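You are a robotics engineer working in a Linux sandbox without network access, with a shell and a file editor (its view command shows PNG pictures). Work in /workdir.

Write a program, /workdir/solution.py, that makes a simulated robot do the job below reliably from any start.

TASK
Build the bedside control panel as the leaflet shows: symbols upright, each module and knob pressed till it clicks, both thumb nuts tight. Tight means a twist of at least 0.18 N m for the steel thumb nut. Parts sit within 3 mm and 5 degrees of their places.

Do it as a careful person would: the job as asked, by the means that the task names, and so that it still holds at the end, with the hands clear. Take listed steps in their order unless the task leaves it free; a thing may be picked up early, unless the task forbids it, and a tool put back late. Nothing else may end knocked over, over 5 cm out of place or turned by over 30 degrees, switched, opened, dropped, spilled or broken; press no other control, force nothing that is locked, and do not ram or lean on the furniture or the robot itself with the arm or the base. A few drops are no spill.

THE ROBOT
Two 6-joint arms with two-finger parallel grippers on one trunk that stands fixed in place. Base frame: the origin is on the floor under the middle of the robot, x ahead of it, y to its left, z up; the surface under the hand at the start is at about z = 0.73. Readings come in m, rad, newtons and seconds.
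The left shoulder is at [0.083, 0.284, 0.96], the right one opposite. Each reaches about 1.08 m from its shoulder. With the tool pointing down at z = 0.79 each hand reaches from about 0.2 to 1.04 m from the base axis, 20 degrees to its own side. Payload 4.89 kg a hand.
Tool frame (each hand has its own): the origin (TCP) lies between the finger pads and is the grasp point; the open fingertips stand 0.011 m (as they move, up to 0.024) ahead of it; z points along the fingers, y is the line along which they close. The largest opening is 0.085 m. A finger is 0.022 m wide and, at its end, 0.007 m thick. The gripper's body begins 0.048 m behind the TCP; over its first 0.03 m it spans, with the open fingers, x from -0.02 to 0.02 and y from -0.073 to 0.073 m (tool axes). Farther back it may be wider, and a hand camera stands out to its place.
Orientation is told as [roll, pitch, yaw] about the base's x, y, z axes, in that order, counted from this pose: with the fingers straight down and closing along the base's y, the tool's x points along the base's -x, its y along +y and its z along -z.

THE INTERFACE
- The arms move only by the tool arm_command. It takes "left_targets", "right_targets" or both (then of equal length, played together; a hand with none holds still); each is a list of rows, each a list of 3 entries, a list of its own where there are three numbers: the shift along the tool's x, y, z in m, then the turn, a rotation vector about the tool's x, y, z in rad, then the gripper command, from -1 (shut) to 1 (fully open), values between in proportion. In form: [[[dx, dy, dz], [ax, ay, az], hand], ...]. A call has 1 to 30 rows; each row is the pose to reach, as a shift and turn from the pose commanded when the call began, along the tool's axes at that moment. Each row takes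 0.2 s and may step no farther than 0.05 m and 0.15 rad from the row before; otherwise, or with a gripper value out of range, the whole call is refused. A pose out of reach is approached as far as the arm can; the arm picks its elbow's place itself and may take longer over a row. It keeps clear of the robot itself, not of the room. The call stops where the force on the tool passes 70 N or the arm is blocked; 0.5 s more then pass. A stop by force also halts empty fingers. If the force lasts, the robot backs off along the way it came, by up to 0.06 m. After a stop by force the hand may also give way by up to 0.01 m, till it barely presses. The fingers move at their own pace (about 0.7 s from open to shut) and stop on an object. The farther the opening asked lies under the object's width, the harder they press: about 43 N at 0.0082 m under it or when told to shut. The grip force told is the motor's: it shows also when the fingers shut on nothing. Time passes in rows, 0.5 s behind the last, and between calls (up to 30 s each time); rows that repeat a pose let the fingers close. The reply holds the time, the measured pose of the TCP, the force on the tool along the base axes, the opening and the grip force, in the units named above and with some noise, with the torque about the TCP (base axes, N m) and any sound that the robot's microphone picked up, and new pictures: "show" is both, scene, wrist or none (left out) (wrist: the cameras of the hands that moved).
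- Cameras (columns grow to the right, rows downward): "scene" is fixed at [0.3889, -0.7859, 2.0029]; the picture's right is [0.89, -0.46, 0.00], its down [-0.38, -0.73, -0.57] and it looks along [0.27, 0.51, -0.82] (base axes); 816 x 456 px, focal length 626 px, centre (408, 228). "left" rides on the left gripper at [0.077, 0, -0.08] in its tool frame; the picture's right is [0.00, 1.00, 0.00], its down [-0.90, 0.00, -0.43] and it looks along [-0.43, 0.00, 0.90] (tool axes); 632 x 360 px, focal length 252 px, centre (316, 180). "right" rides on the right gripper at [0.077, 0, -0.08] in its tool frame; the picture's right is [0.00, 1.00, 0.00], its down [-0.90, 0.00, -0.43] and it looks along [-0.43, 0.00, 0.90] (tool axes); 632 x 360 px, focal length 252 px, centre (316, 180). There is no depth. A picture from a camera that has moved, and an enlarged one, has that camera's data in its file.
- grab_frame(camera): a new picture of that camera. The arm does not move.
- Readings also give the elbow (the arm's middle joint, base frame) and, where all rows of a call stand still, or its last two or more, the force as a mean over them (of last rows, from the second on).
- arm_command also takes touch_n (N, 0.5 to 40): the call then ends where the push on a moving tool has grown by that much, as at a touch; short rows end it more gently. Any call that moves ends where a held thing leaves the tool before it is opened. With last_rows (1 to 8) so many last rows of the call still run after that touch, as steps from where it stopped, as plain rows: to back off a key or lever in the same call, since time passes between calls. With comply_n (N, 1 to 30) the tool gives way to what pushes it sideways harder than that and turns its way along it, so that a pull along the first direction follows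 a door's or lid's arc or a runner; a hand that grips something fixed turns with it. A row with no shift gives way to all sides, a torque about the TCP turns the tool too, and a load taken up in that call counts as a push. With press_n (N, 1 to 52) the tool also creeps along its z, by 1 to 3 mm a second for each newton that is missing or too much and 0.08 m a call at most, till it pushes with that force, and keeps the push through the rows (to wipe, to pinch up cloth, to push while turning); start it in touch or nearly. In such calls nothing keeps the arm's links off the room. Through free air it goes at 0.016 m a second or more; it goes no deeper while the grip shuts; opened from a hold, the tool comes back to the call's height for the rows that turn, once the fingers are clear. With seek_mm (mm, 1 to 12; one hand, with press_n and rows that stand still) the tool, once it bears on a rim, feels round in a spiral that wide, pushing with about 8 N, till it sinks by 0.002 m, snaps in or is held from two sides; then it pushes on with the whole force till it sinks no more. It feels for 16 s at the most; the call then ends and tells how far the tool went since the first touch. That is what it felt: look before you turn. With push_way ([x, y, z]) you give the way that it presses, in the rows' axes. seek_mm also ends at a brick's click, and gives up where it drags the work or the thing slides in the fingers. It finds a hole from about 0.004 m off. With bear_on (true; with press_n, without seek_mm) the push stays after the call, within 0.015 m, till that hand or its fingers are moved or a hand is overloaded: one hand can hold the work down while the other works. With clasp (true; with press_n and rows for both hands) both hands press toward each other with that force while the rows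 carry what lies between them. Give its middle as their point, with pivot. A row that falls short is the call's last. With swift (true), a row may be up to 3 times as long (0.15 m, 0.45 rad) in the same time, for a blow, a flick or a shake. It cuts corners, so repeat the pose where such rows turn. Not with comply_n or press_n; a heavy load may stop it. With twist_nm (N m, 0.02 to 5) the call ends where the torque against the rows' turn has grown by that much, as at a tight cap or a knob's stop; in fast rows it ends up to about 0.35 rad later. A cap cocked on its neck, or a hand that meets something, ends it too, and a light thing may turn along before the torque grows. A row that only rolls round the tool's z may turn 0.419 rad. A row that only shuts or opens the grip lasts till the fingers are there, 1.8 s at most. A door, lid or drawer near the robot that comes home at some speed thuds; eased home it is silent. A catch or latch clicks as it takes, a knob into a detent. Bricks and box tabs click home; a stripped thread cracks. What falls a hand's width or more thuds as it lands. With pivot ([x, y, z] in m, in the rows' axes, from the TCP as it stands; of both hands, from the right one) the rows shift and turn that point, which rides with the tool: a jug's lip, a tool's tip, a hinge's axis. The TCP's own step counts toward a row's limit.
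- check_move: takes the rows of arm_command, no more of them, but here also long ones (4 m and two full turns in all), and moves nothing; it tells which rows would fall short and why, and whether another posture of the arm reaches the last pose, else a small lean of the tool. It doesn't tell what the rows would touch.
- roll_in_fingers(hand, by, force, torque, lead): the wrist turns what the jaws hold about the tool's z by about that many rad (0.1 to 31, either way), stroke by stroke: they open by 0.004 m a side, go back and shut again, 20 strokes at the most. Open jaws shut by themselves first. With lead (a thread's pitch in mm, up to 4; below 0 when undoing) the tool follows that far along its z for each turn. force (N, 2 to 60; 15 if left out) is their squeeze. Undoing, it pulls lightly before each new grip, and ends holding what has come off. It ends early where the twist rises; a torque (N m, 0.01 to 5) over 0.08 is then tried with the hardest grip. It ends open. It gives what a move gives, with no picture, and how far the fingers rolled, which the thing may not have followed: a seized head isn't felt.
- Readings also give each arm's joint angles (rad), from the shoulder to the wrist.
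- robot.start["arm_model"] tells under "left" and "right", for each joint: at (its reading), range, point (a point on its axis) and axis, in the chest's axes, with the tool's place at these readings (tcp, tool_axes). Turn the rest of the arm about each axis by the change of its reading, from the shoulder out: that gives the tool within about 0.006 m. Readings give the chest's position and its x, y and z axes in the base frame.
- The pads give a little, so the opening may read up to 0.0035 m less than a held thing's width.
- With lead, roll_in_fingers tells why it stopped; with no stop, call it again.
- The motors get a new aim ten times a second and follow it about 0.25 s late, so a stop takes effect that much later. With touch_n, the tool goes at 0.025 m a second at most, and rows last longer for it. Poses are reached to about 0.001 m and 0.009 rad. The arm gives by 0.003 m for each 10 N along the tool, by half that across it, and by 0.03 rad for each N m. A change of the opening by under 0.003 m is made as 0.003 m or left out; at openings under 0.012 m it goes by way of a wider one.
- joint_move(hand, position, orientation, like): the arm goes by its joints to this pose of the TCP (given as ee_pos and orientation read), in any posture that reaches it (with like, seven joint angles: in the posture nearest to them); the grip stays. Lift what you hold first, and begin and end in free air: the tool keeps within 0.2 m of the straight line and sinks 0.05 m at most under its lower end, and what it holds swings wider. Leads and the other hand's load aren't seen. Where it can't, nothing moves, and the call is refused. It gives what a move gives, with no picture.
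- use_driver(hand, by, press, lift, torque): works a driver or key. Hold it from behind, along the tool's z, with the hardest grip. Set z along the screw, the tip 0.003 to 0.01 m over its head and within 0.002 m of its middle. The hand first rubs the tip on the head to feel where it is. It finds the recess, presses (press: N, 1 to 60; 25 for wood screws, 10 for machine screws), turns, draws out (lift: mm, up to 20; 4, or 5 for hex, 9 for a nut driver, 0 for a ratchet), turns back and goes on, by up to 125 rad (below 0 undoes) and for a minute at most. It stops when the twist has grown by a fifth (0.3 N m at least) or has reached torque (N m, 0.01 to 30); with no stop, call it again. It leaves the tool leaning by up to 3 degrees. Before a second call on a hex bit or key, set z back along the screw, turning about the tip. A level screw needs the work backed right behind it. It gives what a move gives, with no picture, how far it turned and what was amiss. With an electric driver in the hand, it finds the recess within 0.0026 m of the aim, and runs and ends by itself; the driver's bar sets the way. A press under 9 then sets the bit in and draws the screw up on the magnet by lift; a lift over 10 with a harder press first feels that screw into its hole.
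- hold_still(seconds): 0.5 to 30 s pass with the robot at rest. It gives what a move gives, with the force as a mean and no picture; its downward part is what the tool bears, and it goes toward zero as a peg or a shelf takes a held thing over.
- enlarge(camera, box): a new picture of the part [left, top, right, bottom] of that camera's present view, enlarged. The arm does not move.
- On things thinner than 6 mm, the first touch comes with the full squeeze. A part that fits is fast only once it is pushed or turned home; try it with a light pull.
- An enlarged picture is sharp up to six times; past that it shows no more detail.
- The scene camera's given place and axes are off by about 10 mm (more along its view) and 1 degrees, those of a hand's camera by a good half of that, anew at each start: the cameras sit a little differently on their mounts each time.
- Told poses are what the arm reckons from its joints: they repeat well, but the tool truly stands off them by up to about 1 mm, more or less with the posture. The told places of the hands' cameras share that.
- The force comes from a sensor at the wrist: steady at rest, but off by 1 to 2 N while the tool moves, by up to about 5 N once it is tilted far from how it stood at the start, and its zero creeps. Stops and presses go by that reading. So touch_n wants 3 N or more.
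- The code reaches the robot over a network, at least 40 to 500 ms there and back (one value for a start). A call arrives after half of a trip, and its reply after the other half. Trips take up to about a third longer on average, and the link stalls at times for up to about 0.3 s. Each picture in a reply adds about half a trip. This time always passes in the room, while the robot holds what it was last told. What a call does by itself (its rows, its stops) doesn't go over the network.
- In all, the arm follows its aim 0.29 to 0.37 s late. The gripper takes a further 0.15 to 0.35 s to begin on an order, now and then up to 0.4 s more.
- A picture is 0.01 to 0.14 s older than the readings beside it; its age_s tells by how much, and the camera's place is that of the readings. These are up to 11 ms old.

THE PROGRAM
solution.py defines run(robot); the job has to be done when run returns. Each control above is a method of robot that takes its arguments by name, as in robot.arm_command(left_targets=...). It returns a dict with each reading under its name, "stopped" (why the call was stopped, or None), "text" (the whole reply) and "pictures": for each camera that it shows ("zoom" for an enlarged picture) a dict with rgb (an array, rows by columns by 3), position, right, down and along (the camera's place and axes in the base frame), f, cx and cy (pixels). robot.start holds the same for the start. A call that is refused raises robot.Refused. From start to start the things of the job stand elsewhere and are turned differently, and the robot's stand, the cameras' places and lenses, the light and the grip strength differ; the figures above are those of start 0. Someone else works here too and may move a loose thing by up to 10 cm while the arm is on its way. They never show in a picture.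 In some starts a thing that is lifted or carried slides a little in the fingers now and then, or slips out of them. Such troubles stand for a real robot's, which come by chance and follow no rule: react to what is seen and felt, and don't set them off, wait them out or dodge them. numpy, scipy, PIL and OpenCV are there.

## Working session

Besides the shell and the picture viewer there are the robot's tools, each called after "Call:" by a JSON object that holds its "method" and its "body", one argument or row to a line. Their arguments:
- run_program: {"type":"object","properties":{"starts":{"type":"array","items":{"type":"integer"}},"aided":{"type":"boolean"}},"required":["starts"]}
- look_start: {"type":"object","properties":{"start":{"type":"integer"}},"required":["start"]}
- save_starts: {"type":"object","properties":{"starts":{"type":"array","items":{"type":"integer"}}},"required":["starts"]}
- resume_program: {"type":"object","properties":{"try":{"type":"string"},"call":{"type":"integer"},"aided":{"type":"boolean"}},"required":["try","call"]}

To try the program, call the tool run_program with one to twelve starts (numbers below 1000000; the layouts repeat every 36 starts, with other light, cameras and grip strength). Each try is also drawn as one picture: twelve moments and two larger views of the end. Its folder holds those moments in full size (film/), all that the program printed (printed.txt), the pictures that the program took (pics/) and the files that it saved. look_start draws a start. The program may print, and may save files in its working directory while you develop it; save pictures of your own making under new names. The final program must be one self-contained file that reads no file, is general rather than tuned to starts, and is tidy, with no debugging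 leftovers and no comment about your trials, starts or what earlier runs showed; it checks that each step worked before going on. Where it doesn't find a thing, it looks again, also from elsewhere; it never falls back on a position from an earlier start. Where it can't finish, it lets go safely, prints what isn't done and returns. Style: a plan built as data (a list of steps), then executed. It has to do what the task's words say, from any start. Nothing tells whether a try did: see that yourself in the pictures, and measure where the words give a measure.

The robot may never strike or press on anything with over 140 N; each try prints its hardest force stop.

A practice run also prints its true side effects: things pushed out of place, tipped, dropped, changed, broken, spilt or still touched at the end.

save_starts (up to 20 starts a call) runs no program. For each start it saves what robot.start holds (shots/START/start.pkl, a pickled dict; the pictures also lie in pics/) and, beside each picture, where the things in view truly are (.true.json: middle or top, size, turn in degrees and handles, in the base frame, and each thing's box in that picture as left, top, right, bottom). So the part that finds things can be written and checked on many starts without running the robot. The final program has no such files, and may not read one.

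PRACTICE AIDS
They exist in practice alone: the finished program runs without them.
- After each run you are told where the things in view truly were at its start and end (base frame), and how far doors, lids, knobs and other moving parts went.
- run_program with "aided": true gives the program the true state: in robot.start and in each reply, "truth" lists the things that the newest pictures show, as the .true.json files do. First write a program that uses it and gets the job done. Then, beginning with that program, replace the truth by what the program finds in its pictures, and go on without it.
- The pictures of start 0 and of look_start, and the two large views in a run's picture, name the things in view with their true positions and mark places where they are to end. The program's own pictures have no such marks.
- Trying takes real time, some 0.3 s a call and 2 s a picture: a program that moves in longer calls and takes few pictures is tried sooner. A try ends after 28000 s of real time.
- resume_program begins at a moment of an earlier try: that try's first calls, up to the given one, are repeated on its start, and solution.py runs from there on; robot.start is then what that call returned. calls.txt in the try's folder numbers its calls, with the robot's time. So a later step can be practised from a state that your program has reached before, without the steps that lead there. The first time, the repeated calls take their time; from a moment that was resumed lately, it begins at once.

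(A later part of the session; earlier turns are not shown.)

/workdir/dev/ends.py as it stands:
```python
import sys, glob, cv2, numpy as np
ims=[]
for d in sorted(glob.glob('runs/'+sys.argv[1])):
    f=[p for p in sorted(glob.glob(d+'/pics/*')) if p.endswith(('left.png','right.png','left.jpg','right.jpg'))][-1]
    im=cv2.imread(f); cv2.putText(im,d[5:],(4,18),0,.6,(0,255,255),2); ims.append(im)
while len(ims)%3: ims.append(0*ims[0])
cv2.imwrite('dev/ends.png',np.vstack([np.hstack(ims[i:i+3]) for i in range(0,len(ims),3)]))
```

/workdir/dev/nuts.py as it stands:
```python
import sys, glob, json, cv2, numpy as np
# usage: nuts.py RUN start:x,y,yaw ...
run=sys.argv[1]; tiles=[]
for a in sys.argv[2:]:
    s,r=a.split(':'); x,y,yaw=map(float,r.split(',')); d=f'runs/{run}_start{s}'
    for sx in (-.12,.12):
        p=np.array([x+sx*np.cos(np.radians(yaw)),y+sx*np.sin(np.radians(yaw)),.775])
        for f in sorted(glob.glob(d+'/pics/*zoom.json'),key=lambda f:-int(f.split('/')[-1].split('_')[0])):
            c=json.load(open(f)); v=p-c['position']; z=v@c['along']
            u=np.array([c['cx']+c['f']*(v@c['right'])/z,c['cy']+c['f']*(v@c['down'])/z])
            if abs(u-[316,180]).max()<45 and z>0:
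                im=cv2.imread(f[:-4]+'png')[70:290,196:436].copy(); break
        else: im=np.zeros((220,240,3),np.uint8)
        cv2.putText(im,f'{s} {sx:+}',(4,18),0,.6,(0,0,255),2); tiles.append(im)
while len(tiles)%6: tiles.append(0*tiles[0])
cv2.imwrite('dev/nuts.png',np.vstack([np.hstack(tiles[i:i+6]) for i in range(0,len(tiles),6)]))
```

View /workdir/dev/nuts.png

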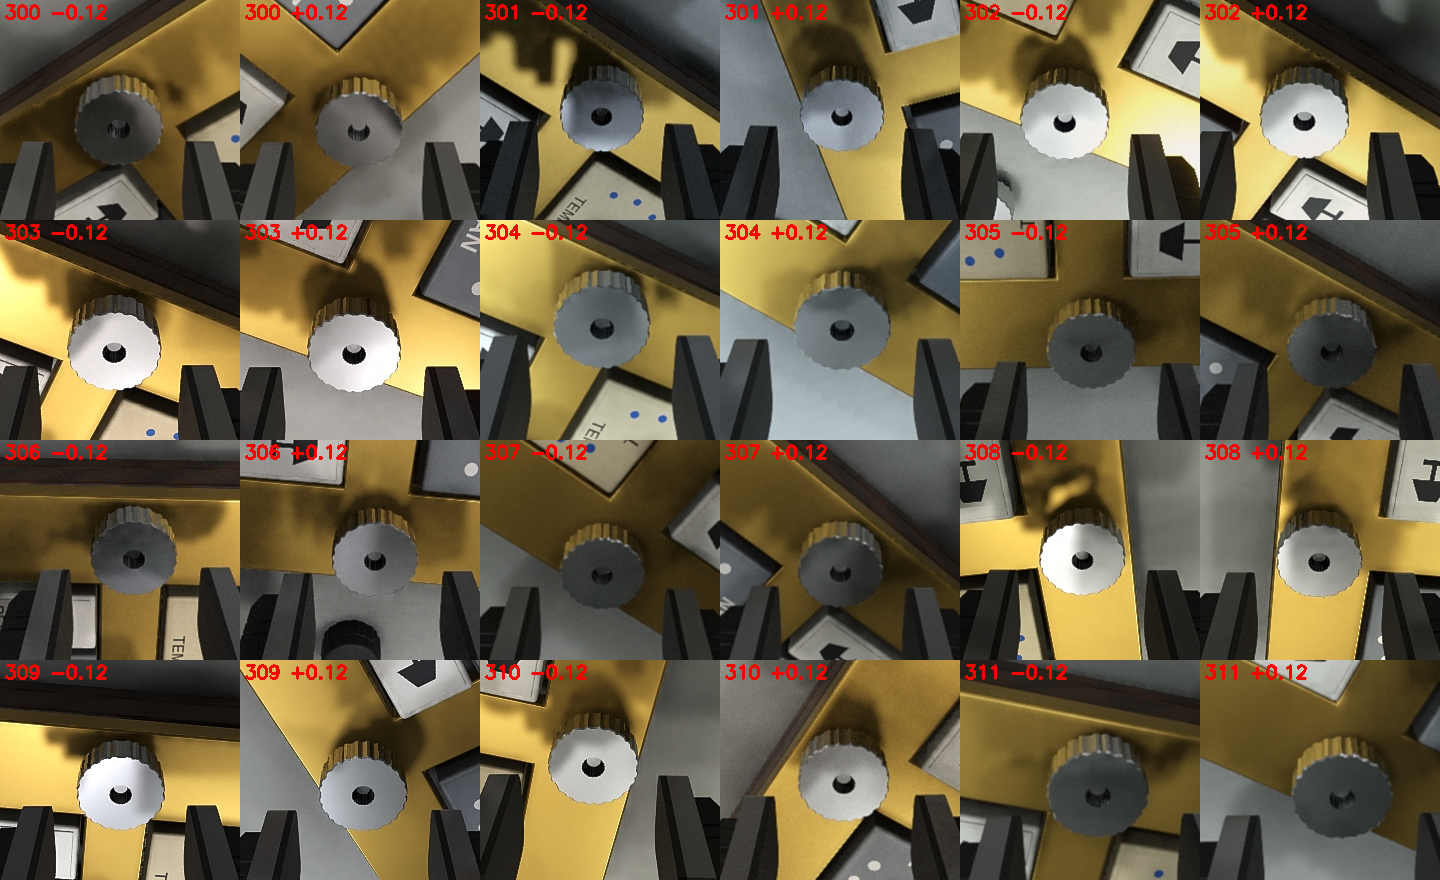

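Call:
{"method": "run_program", "body": {
  "starts": [312,313,314,315,316,317,318,319,320,321,322,323],
  "aided": false
}}

```text
start 312: the program ran to its end; ended at 1432 s after 604 calls; force stops 0; side effects: none; picture: runs/042_start312/film.png
truly, at the start (base frame, m): bedside panel base middle [0.782, -0.068, 0.752], turned -90.0 degrees; face plate middle [0.828, -0.43, 0.743], turned -74.0 degrees; reading lamp switch middle [0.667, 0.141, 0.741], turned 80.0 degrees; ceiling light switch middle [0.721, 0.432, 0.741], turned -162.0 degrees; master switch middle [0.593, 0.196, 0.741], turned 37.0 degrees; night light switch middle [0.755, 0.134, 0.741], turned -16.0 degrees; privacy switch middle [0.599, -0.022, 0.741], turned 84.0 degrees; maid call switch middle [0.858, 0.358, 0.741], turned 176.0 degrees; ceiling light switch middle [0.603, 0.048, 0.741], turned 17.0 degrees; reading lamp switch middle [0.942, 0.432, 0.741], turned -102.0 degrees; thermostat module middle [0.946, 0.267, 0.748], turned -106.0 degrees; thermostat knob middle [0.937, -0.119, 0.738], turned 80.0 degrees; socket module middle [0.79, 0.209, 0.744], turned 131.0 degrees; charger module middle [0.698, 0.34, 0.744], turned 56.0 degrees; fan speed module middle [0.906, 0.068, 0.748], turned -151.0 degrees; fan speed knob middle [0.608, -0.176, 0.738], turned -94.0 degrees
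truly, at the end (base frame, m): bedside panel base middle [0.782, -0.068, 0.752], turned -90.0 degrees; face plate middle [0.781, -0.067, 0.769], turned -90.0 degrees; reading lamp switch middle [0.748, 0.022, 0.756], turned -90.0 degrees; ceiling light switch middle [0.748, -0.004, 0.756], turned -90.0 degrees; master switch middle [0.748, -0.029, 0.756], turned -90.0 degrees; night light switch middle [0.748, -0.055, 0.756], turned -90.0 degrees; privacy switch middle [0.748, -0.08, 0.756], turned -90.0 degrees; maid call switch middle [0.748, -0.106, 0.756], turned -89.0 degrees; ceiling light switch middle [0.748, -0.131, 0.756], turned -90.0 degrees; reading lamp switch middle [0.748, -0.157, 0.756], turned -90.0 degrees; thermostat module middle [0.816, 0.009, 0.76], turned -90.0 degrees; thermostat knob middle [0.816, 0.009, 0.778], turned 85.0 degrees; socket module middle [0.816, -0.042, 0.756], turned 90.0 degrees; charger module middle [0.816, -0.093, 0.756], turned -90.0 degrees; fan speed module middle [0.816, -0.144, 0.76], turned -90.0 degrees; fan speed knob middle [0.816, -0.144, 0.778], turned -91.0 degrees
Trying again: the reading lamp switch is no longer where it was.
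A thumb nut is tight at 0.37 N m.
A thumb nut is tight at 0.34 N m.
The panel is built.

start 313: the program ran to its end; ended at 1115 s after 560 calls; force stops 0; side effects: none; picture: runs/042_start313/film.png
truly, at the start (base frame, m): bedside panel base middle [0.682, -0.068, 0.752], turned -90.0 degrees; face plate middle [0.721, -0.471, 0.743], turned -148.0 degrees; reading lamp switch middle [0.626, 0.108, 0.741], turned 96.0 degrees; ceiling light switch middle [0.79, 0.18, 0.741], turned 158.0 degrees; master switch middle [0.756, 0.111, 0.741], turned -76.0 degrees; night light switch middle [0.716, 0.21, 0.741], turned 43.0 degrees; privacy switch middle [0.964, 0.227, 0.741], turned -132.0 degrees; maid call switch middle [0.474, 0.056, 0.741], turned 105.0 degrees; ceiling light switch middle [0.637, 0.301, 0.741], turned 92.0 degrees; reading lamp switch middle [0.98, 0.316, 0.741], turned -14.0 degrees; thermostat module middle [0.765, 0.44, 0.748], turned 150.0 degrees; thermostat knob middle [0.659, -0.279, 0.738], turned -176.0 degrees; socket module middle [0.565, 0.323, 0.744], turned -7.0 degrees; charger module middle [0.857, 0.009, 0.744], turned 72.0 degrees; fan speed module middle [0.812, -0.087, 0.748], turned -176.0 degrees; fan speed knob middle [0.797, -0.144, 0.738], turned 170.0 degrees
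truly, at the end (base frame, m): bedside panel base middle [0.682, -0.068, 0.752], turned -90.0 degrees; face plate middle [0.682, -0.067, 0.769], turned -90.0 degrees; reading lamp switch middle [0.648, 0.021, 0.756], turned -90.0 degrees; ceiling light switch middle [0.648, -0.004, 0.756], turned -90.0 degrees; master switch middle [0.648, -0.03, 0.756], turned -90.0 degrees; night light switch middle [0.648, -0.055, 0.756], turned -90.0 degrees; privacy switch middle [0.648, -0.081, 0.756], turned -90.0 degrees; maid call switch middle [0.648, -0.106, 0.756], turned -90.0 degrees; ceiling light switch middle [0.648, -0.132, 0.756], turned -91.0 degrees; reading lamp switch middle [0.648, -0.157, 0.756], turned -90.0 degrees; thermostat module middle [0.716, 0.009, 0.76], turned -90.0 degrees; thermostat knob middle [0.716, 0.009, 0.778], turned 67.0 degrees; socket module middle [0.716, -0.042, 0.756], turned -90.0 degrees; charger module middle [0.716, -0.093, 0.756], turned -90.0 degrees; fan speed module middle [0.716, -0.144, 0.76], turned -89.0 degrees; fan speed knob middle [0.716, -0.144, 0.778], turned 159.0 degrees
Trying again: the socket module is no longer where it was.
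A thumb nut is tight at 0.32 N m.
A thumb nut is tight at 0.41 N m.
The panel is built.

start 314: the program ran to its end; ended at 1477 s after 617 calls; force stops 0; side effects: none; picture: runs/042_start314/film.png
truly, at the start (base frame, m): bedside panel base middle [0.723, -0.077, 0.752], turned 179.0 degrees; face plate middle [0.823, -0.387, 0.743], turned -172.0 degrees; reading lamp switch middle [0.858, 0.148, 0.741], turned -44.0 degrees; ceiling light switch middle [1.094, 0.294, 0.741], turned 137.0 degrees; master switch middle [0.619, 0.37, 0.741], turned -131.0 degrees; night light switch middle [0.635, 0.059, 0.741], turned -115.0 degrees; privacy switch middle [0.737, 0.066, 0.741], turned 114.0 degrees; maid call switch middle [0.951, -0.052, 0.741], turned -118.0 degrees; ceiling light switch middle [0.804, 0.264, 0.741], turned -33.0 degrees; reading lamp switch middle [0.59, 0.217, 0.741], turned 20.0 degrees; thermostat module middle [0.986, 0.469, 0.748], turned 52.0 degrees; thermostat knob middle [0.86, -0.234, 0.738], turned 3.0 degrees; socket module middle [0.949, 0.215, 0.744], turned 179.0 degrees; charger module middle [0.903, 0.402, 0.744], turned 2.0 degrees; fan speed module middle [0.925, -0.156, 0.748], turned -11.0 degrees; fan speed knob middle [0.95, 0.013, 0.738], turned 156.0 degrees
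truly, at the end (base frame, m): bedside panel base middle [0.723, -0.077, 0.752], turned 179.0 degrees; face plate middle [0.723, -0.076, 0.769], turned 179.0 degrees; reading lamp switch middle [0.634, -0.042, 0.756], turned 179.0 degrees; ceiling light switch middle [0.66, -0.042, 0.756], turned 179.0 degrees; master switch middle [0.762, -0.043, 0.756], turned 179.0 degrees; night light switch middle [0.736, -0.043, 0.756], turned 179.0 degrees; privacy switch middle [0.711, -0.043, 0.756], turned 179.0 degrees; maid call switch middle [0.685, -0.042, 0.756], turned 179.0 degrees; ceiling light switch middle [0.787, -0.044, 0.756], turned 179.0 degrees; reading lamp switch middle [0.813, -0.044, 0.756], turned 179.0 degrees; thermostat module middle [0.799, -0.112, 0.76], turned 179.0 degrees; thermostat knob middle [0.799, -0.112, 0.778], turned -27.0 degrees; socket module middle [0.748, -0.111, 0.756], turned 179.0 degrees; charger module middle [0.697, -0.11, 0.756], turned 179.0 degrees; fan speed module middle [0.646, -0.11, 0.76], turned 179.0 degrees; fan speed knob middle [0.646, -0.11, 0.778], turned -176.0 degrees
Trying again: the fingers met something at the master switch.
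A thumb nut is tight at 0.41 N m.
A thumb nut is tight at 0.41 N m.
The panel is built.

start 315: the program ran to its end; ended at 1112 s after 555 calls; force stops 0; side effects: none; picture: runs/042_start315/film.png
truly, at the start (base frame, m): bedside panel base middle [0.605, -0.061, 0.752], turned 87.0 degrees; face plate middle [0.772, -0.436, 0.743], turned -165.0 degrees; reading lamp switch middle [0.768, 0.241, 0.741], turned 167.0 degrees; ceiling light switch middle [0.623, 0.401, 0.741], turned 20.0 degrees; master switch middle [0.89, 0.087, 0.741], turned 165.0 degrees; night light switch middle [0.907, 0.197, 0.741], turned 38.0 degrees; privacy switch middle [0.793, 0.108, 0.741], turned -104.0 degrees; maid call switch middle [0.643, 0.156, 0.741], turned 30.0 degrees; ceiling light switch middle [1.079, 0.369, 0.741], turned 31.0 degrees; reading lamp switch middle [0.957, -0.001, 0.741], turned 80.0 degrees; thermostat module middle [0.881, 0.302, 0.748], turned -44.0 degrees; thermostat knob middle [0.788, 0.032, 0.738], turned -40.0 degrees; socket module middle [0.606, 0.316, 0.744], turned 115.0 degrees; charger module middle [0.828, 0.408, 0.744], turned 53.0 degrees; fan speed module middle [0.763, -0.187, 0.748], turned 161.0 degrees; fan speed knob middle [0.863, -0.294, 0.738], turned -111.0 degrees
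truly, at the end (base frame, m): bedside panel base middle [0.604, -0.062, 0.752], turned 87.0 degrees; face plate middle [0.605, -0.062, 0.769], turned -93.0 degrees; reading lamp switch middle [0.642, 0.026, 0.756], turned 87.0 degrees; ceiling light switch middle [0.635, -0.127, 0.756], turned 87.0 degrees; master switch middle [0.636, -0.101, 0.756], turned 87.0 degrees; night light switch middle [0.637, -0.076, 0.756], turned 87.0 degrees; privacy switch middle [0.639, -0.05, 0.756], turned 87.0 degrees; maid call switch middle [0.64, -0.025, 0.756], turned 88.0 degrees; ceiling light switch middle [0.641, 0.0, 0.756], turned 88.0 degrees; reading lamp switch middle [0.634, -0.152, 0.756], turned 87.0 degrees; thermostat module middle [0.567, -0.137, 0.76], turned 87.0 degrees; thermostat knob middle [0.567, -0.137, 0.778], turned -36.0 degrees; socket module middle [0.569, -0.086, 0.756], turned 88.0 degrees; charger module middle [0.571, -0.035, 0.756], turned 87.0 degrees; fan speed module middle [0.574, 0.016, 0.761], turned 87.0 degrees; fan speed knob middle [0.574, 0.016, 0.779], turned -84.0 degrees
A thumb nut is tight at 0.41 N m.
A thumb nut is tight at 0.42 N m.
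The panel is built.

start 316: the program ran to its end; ended at 1195 s after 569 calls; force stops 0; side effects: none; picture: runs/042_start316/film.png
truly, at the start (base frame, m): bedside panel base middle [0.745, -0.089, 0.752], turned 94.0 degrees; face plate middle [0.619, -0.463, 0.743], turned -141.0 degrees; reading lamp switch middle [0.522, 0.21, 0.741], turned 27.0 degrees; ceiling light switch middle [0.679, 0.176, 0.741], turned 139.0 degrees; master switch middle [0.713, 0.369, 0.741], turned 148.0 degrees; night light switch middle [0.698, 0.258, 0.741], turned 178.0 degrees; privacy switch middle [0.847, 0.202, 0.741], turned -59.0 degrees; maid call switch middle [0.856, 0.105, 0.741], turned 32.0 degrees; ceiling light switch middle [0.602, 0.116, 0.741], turned -57.0 degrees; reading lamp switch middle [0.804, 0.375, 0.741], turned -87.0 degrees; thermostat module middle [0.842, 0.28, 0.748], turned 94.0 degrees; thermostat knob middle [0.881, -0.088, 0.738], turned -154.0 degrees; socket module middle [0.77, 0.248, 0.744], turned -55.0 degrees; charger module middle [0.947, 0.393, 0.744], turned 34.0 degrees; fan speed module middle [0.882, 0.024, 0.748], turned -61.0 degrees; fan speed knob middle [0.622, -0.164, 0.738], turned 142.0 degrees
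truly, at the end (base frame, m): bedside panel base middle [0.744, -0.089, 0.752], turned 94.0 degrees; face plate middle [0.745, -0.088, 0.769], turned -86.0 degrees; reading lamp switch middle [0.784, -0.176, 0.756], turned 94.0 degrees; ceiling light switch middle [0.774, -0.023, 0.756], turned 94.0 degrees; master switch middle [0.781, -0.125, 0.756], turned 94.0 degrees; night light switch middle [0.779, -0.099, 0.756], turned 94.0 degrees; privacy switch middle [0.778, -0.074, 0.756], turned 94.0 degrees; maid call switch middle [0.776, -0.048, 0.756], turned 94.0 degrees; ceiling light switch middle [0.783, -0.15, 0.756], turned 94.0 degrees; reading lamp switch middle [0.772, 0.003, 0.756], turned 94.0 degrees; thermostat module middle [0.716, -0.167, 0.76], turned 94.0 degrees; thermostat knob middle [0.716, -0.167, 0.778], turned -140.0 degrees; socket module middle [0.712, -0.116, 0.756], turned -87.0 degrees; charger module middle [0.709, -0.066, 0.756], turned 94.0 degrees; fan speed module middle [0.705, -0.015, 0.76], turned 94.0 degrees; fan speed knob middle [0.705, -0.015, 0.778], turned 84.0 degrees
Trying again: the fingers missed the charger module.
A thumb nut is tight at 0.44 N m.
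A thumb nut is tight at 0.42 N m.
The panel is built.

start 317: the program ran to its end; ended at 1135 s after 555 calls; force stops 0; side effects: none; picture: runs/042_start317/film.png
truly, at the start (base frame, m): bedside panel base middle [0.571, 0.004, 0.752], turned -57.0 degrees; face plate middle [0.903, -0.344, 0.743], turned -166.0 degrees; reading lamp switch middle [0.739, 0.405, 0.741], turned 22.0 degrees; ceiling light switch middle [0.843, 0.131, 0.741], turned 77.0 degrees; master switch middle [0.88, 0.39, 0.741], turned -86.0 degrees; night light switch middle [0.712, 0.513, 0.741], turned 77.0 degrees; privacy switch middle [0.622, 0.5, 0.741], turned -86.0 degrees; maid call switch middle [0.673, 0.246, 0.741], turned -130.0 degrees; ceiling light switch middle [0.957, 0.472, 0.741], turned 60.0 degrees; reading lamp switch middle [0.604, 0.391, 0.741], turned -32.0 degrees; thermostat module middle [0.781, 0.252, 0.748], turned 96.0 degrees; thermostat knob middle [0.772, -0.05, 0.738], turned -113.0 degrees; socket module middle [0.868, 0.25, 0.744], turned -48.0 degrees; charger module middle [1.051, 0.407, 0.744], turned 15.0 degrees; fan speed module middle [1.014, 0.321, 0.748], turned -100.0 degrees; fan speed knob middle [0.881, -0.034, 0.738], turned 162.0 degrees
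truly, at the end (base frame, m): bedside panel base middle [0.57, 0.003, 0.752], turned -57.0 degrees; face plate middle [0.57, 0.002, 0.769], turned 124.0 degrees; ceiling light switch middle [0.507, 0.038, 0.756], turned -56.0 degrees; master switch middle [0.521, 0.016, 0.756], turned -57.0 degrees; night light switch middle [0.535, -0.005, 0.756], turned -57.0 degrees; privacy switch middle [0.549, -0.026, 0.756], turned -57.0 degrees; maid call switch middle [0.563, -0.048, 0.756], turned -57.0 degrees; ceiling light switch middle [0.577, -0.069, 0.756], turned -57.0 degrees; reading lamp switch middle [0.591, -0.09, 0.756], turned -57.0 degrees; thermostat module middle [0.556, 0.086, 0.76], turned -57.0 degrees; thermostat knob middle [0.556, 0.086, 0.778], turned -79.0 degrees; socket module middle [0.584, 0.043, 0.756], turned -56.0 degrees; charger module middle [0.612, 0.0, 0.756], turned -57.0 degrees; fan speed module middle [0.64, -0.042, 0.76], turned -56.0 degrees; fan speed knob middle [0.64, -0.042, 0.778], turned 130.0 degrees; steel thumb nut middle [0.636, -0.097, 0.772], turned 64.0 degrees
A thumb nut is tight at 0.41 N m.
A thumb nut is tight at 0.41 N m.
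The panel is built.

start 318: the program ran to its end; ended at 1521 s after 651 calls; force stops 0; side effects: none; picture: runs/042_start318/film.png
truly, at the start (base frame, m): bedside panel base middle [0.676, 0.002, 0.752], turned -32.0 degrees; face plate middle [0.886, -0.438, 0.743], turned 82.0 degrees; reading lamp switch middle [0.77, 0.386, 0.741], turned -60.0 degrees; ceiling light switch middle [0.875, 0.144, 0.741], turned -74.0 degrees; master switch middle [0.989, 0.227, 0.741], turned -157.0 degrees; night light switch middle [0.67, 0.232, 0.741], turned -55.0 degrees; privacy switch middle [0.885, -0.062, 0.741], turned -24.0 degrees; maid call switch middle [0.95, 0.036, 0.741], turned -147.0 degrees; ceiling light switch middle [0.884, 0.046, 0.741], turned 34.0 degrees; reading lamp switch middle [0.754, 0.272, 0.741], turned -159.0 degrees; thermostat module middle [0.897, 0.414, 0.748], turned 67.0 degrees; thermostat knob middle [0.726, -0.214, 0.738], turned 63.0 degrees; socket module middle [0.591, 0.285, 0.744], turned -154.0 degrees; charger module middle [0.852, 0.257, 0.744], turned 19.0 degrees; fan speed module middle [0.944, -0.22, 0.748], turned 65.0 degrees; fan speed knob middle [0.651, -0.304, 0.738], turned 13.0 degrees
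truly, at the end (base frame, m): bedside panel base middle [0.676, 0.001, 0.752], turned -32.0 degrees; face plate middle [0.676, 0.001, 0.769], turned 148.0 degrees; reading lamp switch middle [0.733, -0.075, 0.756], turned -32.0 degrees; ceiling light switch middle [0.712, -0.062, 0.756], turned -32.0 degrees; master switch middle [0.625, -0.007, 0.756], turned -32.0 degrees; night light switch middle [0.647, -0.021, 0.756], turned -32.0 degrees; privacy switch middle [0.668, -0.034, 0.756], turned -32.0 degrees; maid call switch middle [0.69, -0.048, 0.756], turned -32.0 degrees; ceiling light switch middle [0.604, 0.007, 0.756], turned -32.0 degrees; reading lamp switch middle [0.582, 0.02, 0.756], turned -32.0 degrees; thermostat module middle [0.629, 0.071, 0.761], turned -32.0 degrees; thermostat knob middle [0.629, 0.071, 0.779], turned 91.0 degrees; socket module middle [0.672, 0.044, 0.756], turned 147.0 degrees; charger module middle [0.716, 0.016, 0.756], turned -32.0 degrees; fan speed module middle [0.759, -0.011, 0.761], turned -33.0 degrees; fan speed knob middle [0.759, -0.011, 0.779], turned 11.0 degrees
Trying again: the thermostat module slipped out of the fingers.
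Trying again: the stray part slipped out of the fingers.
A thumb nut is tight at 0.41 N m.
A thumb nut is tight at 0.42 N m.
The panel is built.

start 319: the program ran to its end; ended at 1213 s after 556 calls; force stops 0; side effects: none; picture: runs/042_start319/film.png
truly, at the start (base frame, m): bedside panel base middle [0.645, -0.074, 0.752], turned 179.0 degrees; face plate middle [0.813, -0.462, 0.743], turned -147.0 degrees; reading lamp switch middle [0.673, 0.161, 0.741], turned 53.0 degrees; ceiling light switch middle [0.923, 0.38, 0.741], turned 46.0 degrees; master switch middle [0.932, 0.146, 0.741], turned 160.0 degrees; night light switch middle [0.921, 0.074, 0.741], turned 138.0 degrees; privacy switch middle [0.856, 0.04, 0.741], turned 98.0 degrees; maid call switch middle [0.968, 0.319, 0.741], turned 73.0 degrees; ceiling light switch middle [0.541, 0.275, 0.741], turned 7.0 degrees; reading lamp switch middle [0.929, 0.23, 0.741], turned -71.0 degrees; thermostat module middle [0.828, 0.271, 0.748], turned -150.0 degrees; thermostat knob middle [0.777, -0.214, 0.738], turned -121.0 degrees; socket module middle [0.745, 0.279, 0.744], turned -163.0 degrees; charger module middle [0.781, 0.181, 0.744], turned 90.0 degrees; fan speed module middle [0.63, 0.088, 0.748], turned 57.0 degrees; fan speed knob middle [0.836, -0.286, 0.738], turned -15.0 degrees
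truly, at the end (base frame, m): bedside panel base middle [0.645, -0.073, 0.752], turned 180.0 degrees; face plate middle [0.645, -0.073, 0.769], turned 180.0 degrees; reading lamp switch middle [0.556, -0.039, 0.756], turned 180.0 degrees; ceiling light switch middle [0.582, -0.039, 0.756], turned 180.0 degrees; master switch middle [0.684, -0.039, 0.756], turned 179.0 degrees; night light switch middle [0.658, -0.039, 0.756], turned 179.0 degrees; privacy switch middle [0.633, -0.039, 0.756], turned 180.0 degrees; maid call switch middle [0.607, -0.039, 0.756], turned 180.0 degrees; ceiling light switch middle [0.709, -0.039, 0.756], turned 180.0 degrees; reading lamp switch middle [0.735, -0.04, 0.756], turned -180.0 degrees; thermostat module middle [0.722, -0.107, 0.76], turned 180.0 degrees; thermostat knob middle [0.722, -0.107, 0.778], turned -126.0 degrees; socket module middle [0.671, -0.107, 0.756], turned -180.0 degrees; charger module middle [0.62, -0.107, 0.756], turned 180.0 degrees; fan speed module middle [0.569, -0.107, 0.76], turned -180.0 degrees; fan speed knob middle [0.569, -0.107, 0.778], turned -46.0 degrees
Trying again: the steel thumb nut is no longer where it was.
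A thumb nut is tight at 0.41 N m.
A thumb nut is tight at 0.41 N m.
The panel is built.

start 320: the program ran to its end; ended at 1348 s after 607 calls; force stops 0; side effects: none; picture: runs/042_start320/film.png
truly, at the start (base frame, m): bedside panel base middle [0.781, -0.121, 0.752], turned -4.0 degrees; face plate middle [0.617, -0.468, 0.743], turned -55.0 degrees; reading lamp switch middle [0.826, 0.022, 0.741], turned -20.0 degrees; ceiling light switch middle [0.804, 0.172, 0.741], turned -150.0 degrees; master switch middle [0.724, 0.132, 0.741], turned -43.0 degrees; night light switch middle [0.609, 0.057, 0.741], turned 48.0 degrees; privacy switch middle [0.837, 0.089, 0.741], turned -81.0 degrees; maid call switch middle [0.89, 0.245, 0.741], turned -46.0 degrees; ceiling light switch middle [0.564, 0.154, 0.741], turned 56.0 degrees; reading lamp switch middle [0.861, 0.364, 0.741], turned -122.0 degrees; thermostat module middle [0.786, 0.291, 0.748], turned 148.0 degrees; thermostat knob middle [0.823, -0.297, 0.738], turned 12.0 degrees; socket module middle [0.701, 0.208, 0.744], turned -154.0 degrees; charger module middle [0.538, 0.019, 0.744], turned -160.0 degrees; fan speed module middle [0.71, 0.023, 0.748], turned 115.0 degrees; fan speed knob middle [0.886, -0.344, 0.738], turned -85.0 degrees
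truly, at the end (base frame, m): bedside panel base middle [0.781, -0.12, 0.752], turned -4.0 degrees; face plate middle [0.781, -0.121, 0.769], turned 175.0 degrees; reading lamp switch middle [0.69, -0.147, 0.756], turned -4.0 degrees; ceiling light switch middle [0.715, -0.149, 0.756], turned -4.0 degrees; master switch middle [0.74, -0.151, 0.756], turned -5.0 degrees; night light switch middle [0.766, -0.153, 0.756], turned -5.0 degrees; privacy switch middle [0.791, -0.155, 0.756], turned -5.0 degrees; maid call switch middle [0.817, -0.157, 0.756], turned -4.0 degrees; ceiling light switch middle [0.842, -0.159, 0.756], turned -5.0 degrees; reading lamp switch middle [0.867, -0.161, 0.756], turned -5.0 degrees; thermostat module middle [0.708, -0.081, 0.76], turned -5.0 degrees; thermostat knob middle [0.708, -0.081, 0.778], turned 42.0 degrees; socket module middle [0.758, -0.084, 0.756], turned -5.0 degrees; charger module middle [0.809, -0.088, 0.756], turned -4.0 degrees; fan speed module middle [0.86, -0.092, 0.76], turned -4.0 degrees; fan speed knob middle [0.86, -0.092, 0.778], turned -95.0 degrees
Trying again: the charger module slipped out of the fingers.
Trying again: the charger module slipped out of the fingers.
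A thumb nut is tight at 0.42 N m.
A thumb nut is tight at 0.44 N m.
The panel is built.

start 321: the program ran to its end; ended at 1068 s after 542 calls; force stops 0; side effects: none; picture: runs/042_start321/film.png
truly, at the start (base frame, m): bedside panel base middle [0.671, -0.083, 0.752], turned -87.0 degrees; face plate middle [0.839, -0.392, 0.743], turned -3.0 degrees; reading lamp switch middle [0.435, 0.096, 0.741], turned 136.0 degrees; ceiling light switch middle [0.47, 0.18, 0.741], turned -66.0 degrees; master switch middle [0.604, 0.409, 0.741], turned 142.0 degrees; night light switch middle [0.798, 0.444, 0.741], turned -98.0 degrees; privacy switch middle [0.914, 0.363, 0.741], turned -66.0 degrees; maid call switch middle [0.907, 0.213, 0.741], turned 148.0 degrees; ceiling light switch middle [0.849, 0.281, 0.741], turned 13.0 degrees; reading lamp switch middle [0.498, -0.037, 0.741], turned -170.0 degrees; thermostat module middle [0.48, 0.387, 0.748], turned -48.0 degrees; thermostat knob middle [0.495, -0.247, 0.738], turned 29.0 degrees; socket module middle [0.683, 0.201, 0.744], turned 23.0 degrees; charger module middle [0.595, 0.106, 0.744], turned -97.0 degrees; fan speed module middle [0.824, -0.041, 0.748], turned 44.0 degrees; fan speed knob middle [0.805, -0.259, 0.738], turned -98.0 degrees
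truly, at the end (base frame, m): bedside panel base middle [0.671, -0.083, 0.752], turned -87.0 degrees; face plate middle [0.671, -0.083, 0.769], turned -87.0 degrees; reading lamp switch middle [0.642, -0.174, 0.756], turned -87.0 degrees; ceiling light switch middle [0.634, -0.021, 0.756], turned -87.0 degrees; master switch middle [0.635, -0.047, 0.756], turned -87.0 degrees; night light switch middle [0.636, -0.072, 0.756], turned -87.0 degrees; privacy switch middle [0.638, -0.098, 0.756], turned -86.0 degrees; maid call switch middle [0.639, -0.123, 0.756], turned -87.0 degrees; ceiling light switch middle [0.641, -0.148, 0.756], turned -87.0 degrees; reading lamp switch middle [0.632, 0.004, 0.756], turned -87.0 degrees; thermostat module middle [0.701, -0.005, 0.76], turned -87.0 degrees; thermostat knob middle [0.701, -0.005, 0.778], turned 33.0 degrees; socket module middle [0.704, -0.056, 0.756], turned 93.0 degrees; charger module middle [0.707, -0.106, 0.756], turned -87.0 degrees; fan speed module middle [0.709, -0.157, 0.76], turned -87.0 degrees; fan speed knob middle [0.709, -0.157, 0.778], turned -88.0 degrees
A thumb nut is tight at 0.40 N m.
A thumb nut is tight at 0.43 N m.
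The panel is built.

start 322: the program ran to its end; ended at 1235 s after 598 calls; force stops 0; side effects: none; picture: runs/042_start322/film.png
truly, at the start (base frame, m): bedside panel base middle [0.678, -0.077, 0.752], turned -94.0 degrees; face plate middle [0.879, -0.424, 0.743], turned 1.0 degrees; reading lamp switch middle [0.903, 0.19, 0.741], turned -30.0 degrees; ceiling light switch middle [0.418, 0.25, 0.741], turned 104.0 degrees; master switch middle [1.021, 0.249, 0.741], turned -2.0 degrees; night light switch middle [0.784, 0.393, 0.741], turned -178.0 degrees; privacy switch middle [0.845, -0.027, 0.741], turned -142.0 degrees; maid call switch middle [0.646, 0.256, 0.741], turned -66.0 degrees; ceiling light switch middle [0.584, 0.346, 0.741], turned -109.0 degrees; reading lamp switch middle [0.812, 0.195, 0.741], turned 178.0 degrees; thermostat module middle [0.659, 0.165, 0.748], turned -87.0 degrees; thermostat knob middle [0.867, -0.283, 0.738], turned -60.0 degrees; socket module middle [0.5, 0.108, 0.744], turned -51.0 degrees; charger module middle [0.814, 0.3, 0.744], turned -89.0 degrees; fan speed module middle [0.842, 0.085, 0.748], turned -85.0 degrees; fan speed knob middle [0.543, -0.04, 0.738], turned 49.0 degrees
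truly, at the end (base frame, m): bedside panel base middle [0.677, -0.077, 0.752], turned -93.0 degrees; face plate middle [0.677, -0.078, 0.769], turned 87.0 degrees; reading lamp switch middle [0.638, -0.164, 0.756], turned -93.0 degrees; ceiling light switch middle [0.647, -0.011, 0.756], turned -93.0 degrees; master switch middle [0.646, -0.037, 0.756], turned -94.0 degrees; night light switch middle [0.644, -0.062, 0.756], turned -94.0 degrees; privacy switch middle [0.643, -0.088, 0.756], turned -93.0 degrees; maid call switch middle [0.641, -0.113, 0.756], turned -93.0 degrees; ceiling light switch middle [0.64, -0.139, 0.756], turned -93.0 degrees; reading lamp switch middle [0.649, 0.014, 0.756], turned -93.0 degrees; thermostat module middle [0.716, -0.002, 0.76], turned -93.0 degrees; thermostat knob middle [0.716, -0.002, 0.778], turned -74.0 degrees; socket module middle [0.713, -0.053, 0.756], turned -94.0 degrees; charger module middle [0.71, -0.104, 0.756], turned -93.0 degrees; fan speed module middle [0.707, -0.155, 0.76], turned -93.0 degrees; fan speed knob middle [0.707, -0.155, 0.778], turned 103.0 degrees
A thumb nut is tight at 0.43 N m.
Trying again: the steel thumb nut slipped out of the fingers.
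A thumb nut is tight at 0.43 N m.
The panel is built.

start 323: the program ran to its end; ended at 1251 s after 604 calls; force stops 0; side effects: none; picture: runs/042_start323/film.png
truly, at the start (base frame, m): bedside panel base middle [0.768, -0.074, 0.752], turned 173.0 degrees; face plate middle [0.758, -0.439, 0.743], turned -180.0 degrees; reading lamp switch middle [0.632, 0.231, 0.741], turned 127.0 degrees; ceiling light switch middle [0.916, 0.393, 0.741], turned 90.0 degrees; master switch middle [0.938, 0.168, 0.741], turned -93.0 degrees; night light switch middle [0.558, 0.296, 0.741], turned 5.0 degrees; privacy switch middle [0.61, 0.071, 0.741], turned 25.0 degrees; maid call switch middle [0.778, 0.136, 0.741], turned 102.0 degrees; ceiling light switch middle [0.718, 0.062, 0.741], turned 120.0 degrees; reading lamp switch middle [0.866, 0.288, 0.741], turned -165.0 degrees; thermostat module middle [0.769, 0.26, 0.748], turned 91.0 degrees; thermostat knob middle [0.962, -0.174, 0.738], turned 81.0 degrees; socket module middle [1.052, 0.23, 0.744], turned -45.0 degrees; charger module middle [0.862, 0.062, 0.744], turned 159.0 degrees; fan speed module middle [0.957, -0.085, 0.748], turned -162.0 degrees; fan speed knob middle [0.778, -0.249, 0.738], turned -82.0 degrees
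truly, at the end (base frame, m): bedside panel base middle [0.769, -0.073, 0.752], turned 173.0 degrees; face plate middle [0.77, -0.073, 0.769], turned 173.0 degrees; reading lamp switch middle [0.684, -0.029, 0.756], turned 173.0 degrees; ceiling light switch middle [0.709, -0.032, 0.756], turned 173.0 degrees; master switch middle [0.811, -0.044, 0.756], turned 172.0 degrees; night light switch middle [0.785, -0.041, 0.756], turned 173.0 degrees; privacy switch middle [0.76, -0.038, 0.756], turned 173.0 degrees; maid call switch middle [0.735, -0.035, 0.756], turned 173.0 degrees; ceiling light switch middle [0.836, -0.047, 0.756], turned 173.0 degrees; reading lamp switch middle [0.861, -0.05, 0.756], turned 173.0 degrees; thermostat module middle [0.84, -0.116, 0.761], turned 173.0 degrees; thermostat knob middle [0.84, -0.116, 0.779], turned 104.0 degrees; socket module middle [0.79, -0.11, 0.756], turned -7.0 degrees; charger module middle [0.739, -0.104, 0.756], turned 173.0 degrees; fan speed module middle [0.689, -0.098, 0.761], turned 173.0 degrees; fan speed knob middle [0.689, -0.098, 0.779], turned -88.0 degrees
Trying again: the privacy switch slipped out of the fingers.
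A thumb nut is tight at 0.47 N m.
A thumb nut is tight at 0.40 N m.
The panel is built.
```

```bash
cd /workdir; python dev/ends.py '042*'; python dev/nuts.py 042 312:.782,-.068,-90 313:.682,-.068,-90 314:.723,-.077,179 315:.604,-.062,87 316:.744,-.089,94 317:.57,.003,-57 318:.676,.001,-32 319:.645,-.073,180 320:.781,-.12,-4 321:.671,-.083,-87 322:.677,-.077,-93 323:.769,-.073,173
python - <<'EOF'
import glob,cv2,numpy as np
f=[p for p in sorted(glob.glob('runs/042_start317/pics/*.png')) if 'zoom' not in p][-6:]
ims=[cv2.imread(p) for p in f]; print(f)
cv2.imwrite('dev/e317.png',np.vstack([np.hstack(ims[:3]),np.hstack(ims[3:])]))
EOF
```

```text
['runs/042_start317/pics/518_right.png', 'runs/042_start317/pics/519_right.png', 'runs/042_start317/pics/583_right.png', 'runs/042_start317/pics/584_right.png', 'runs/042_start317/pics/599_right.png', 'runs/042_start317/pics/600_right.png']
```

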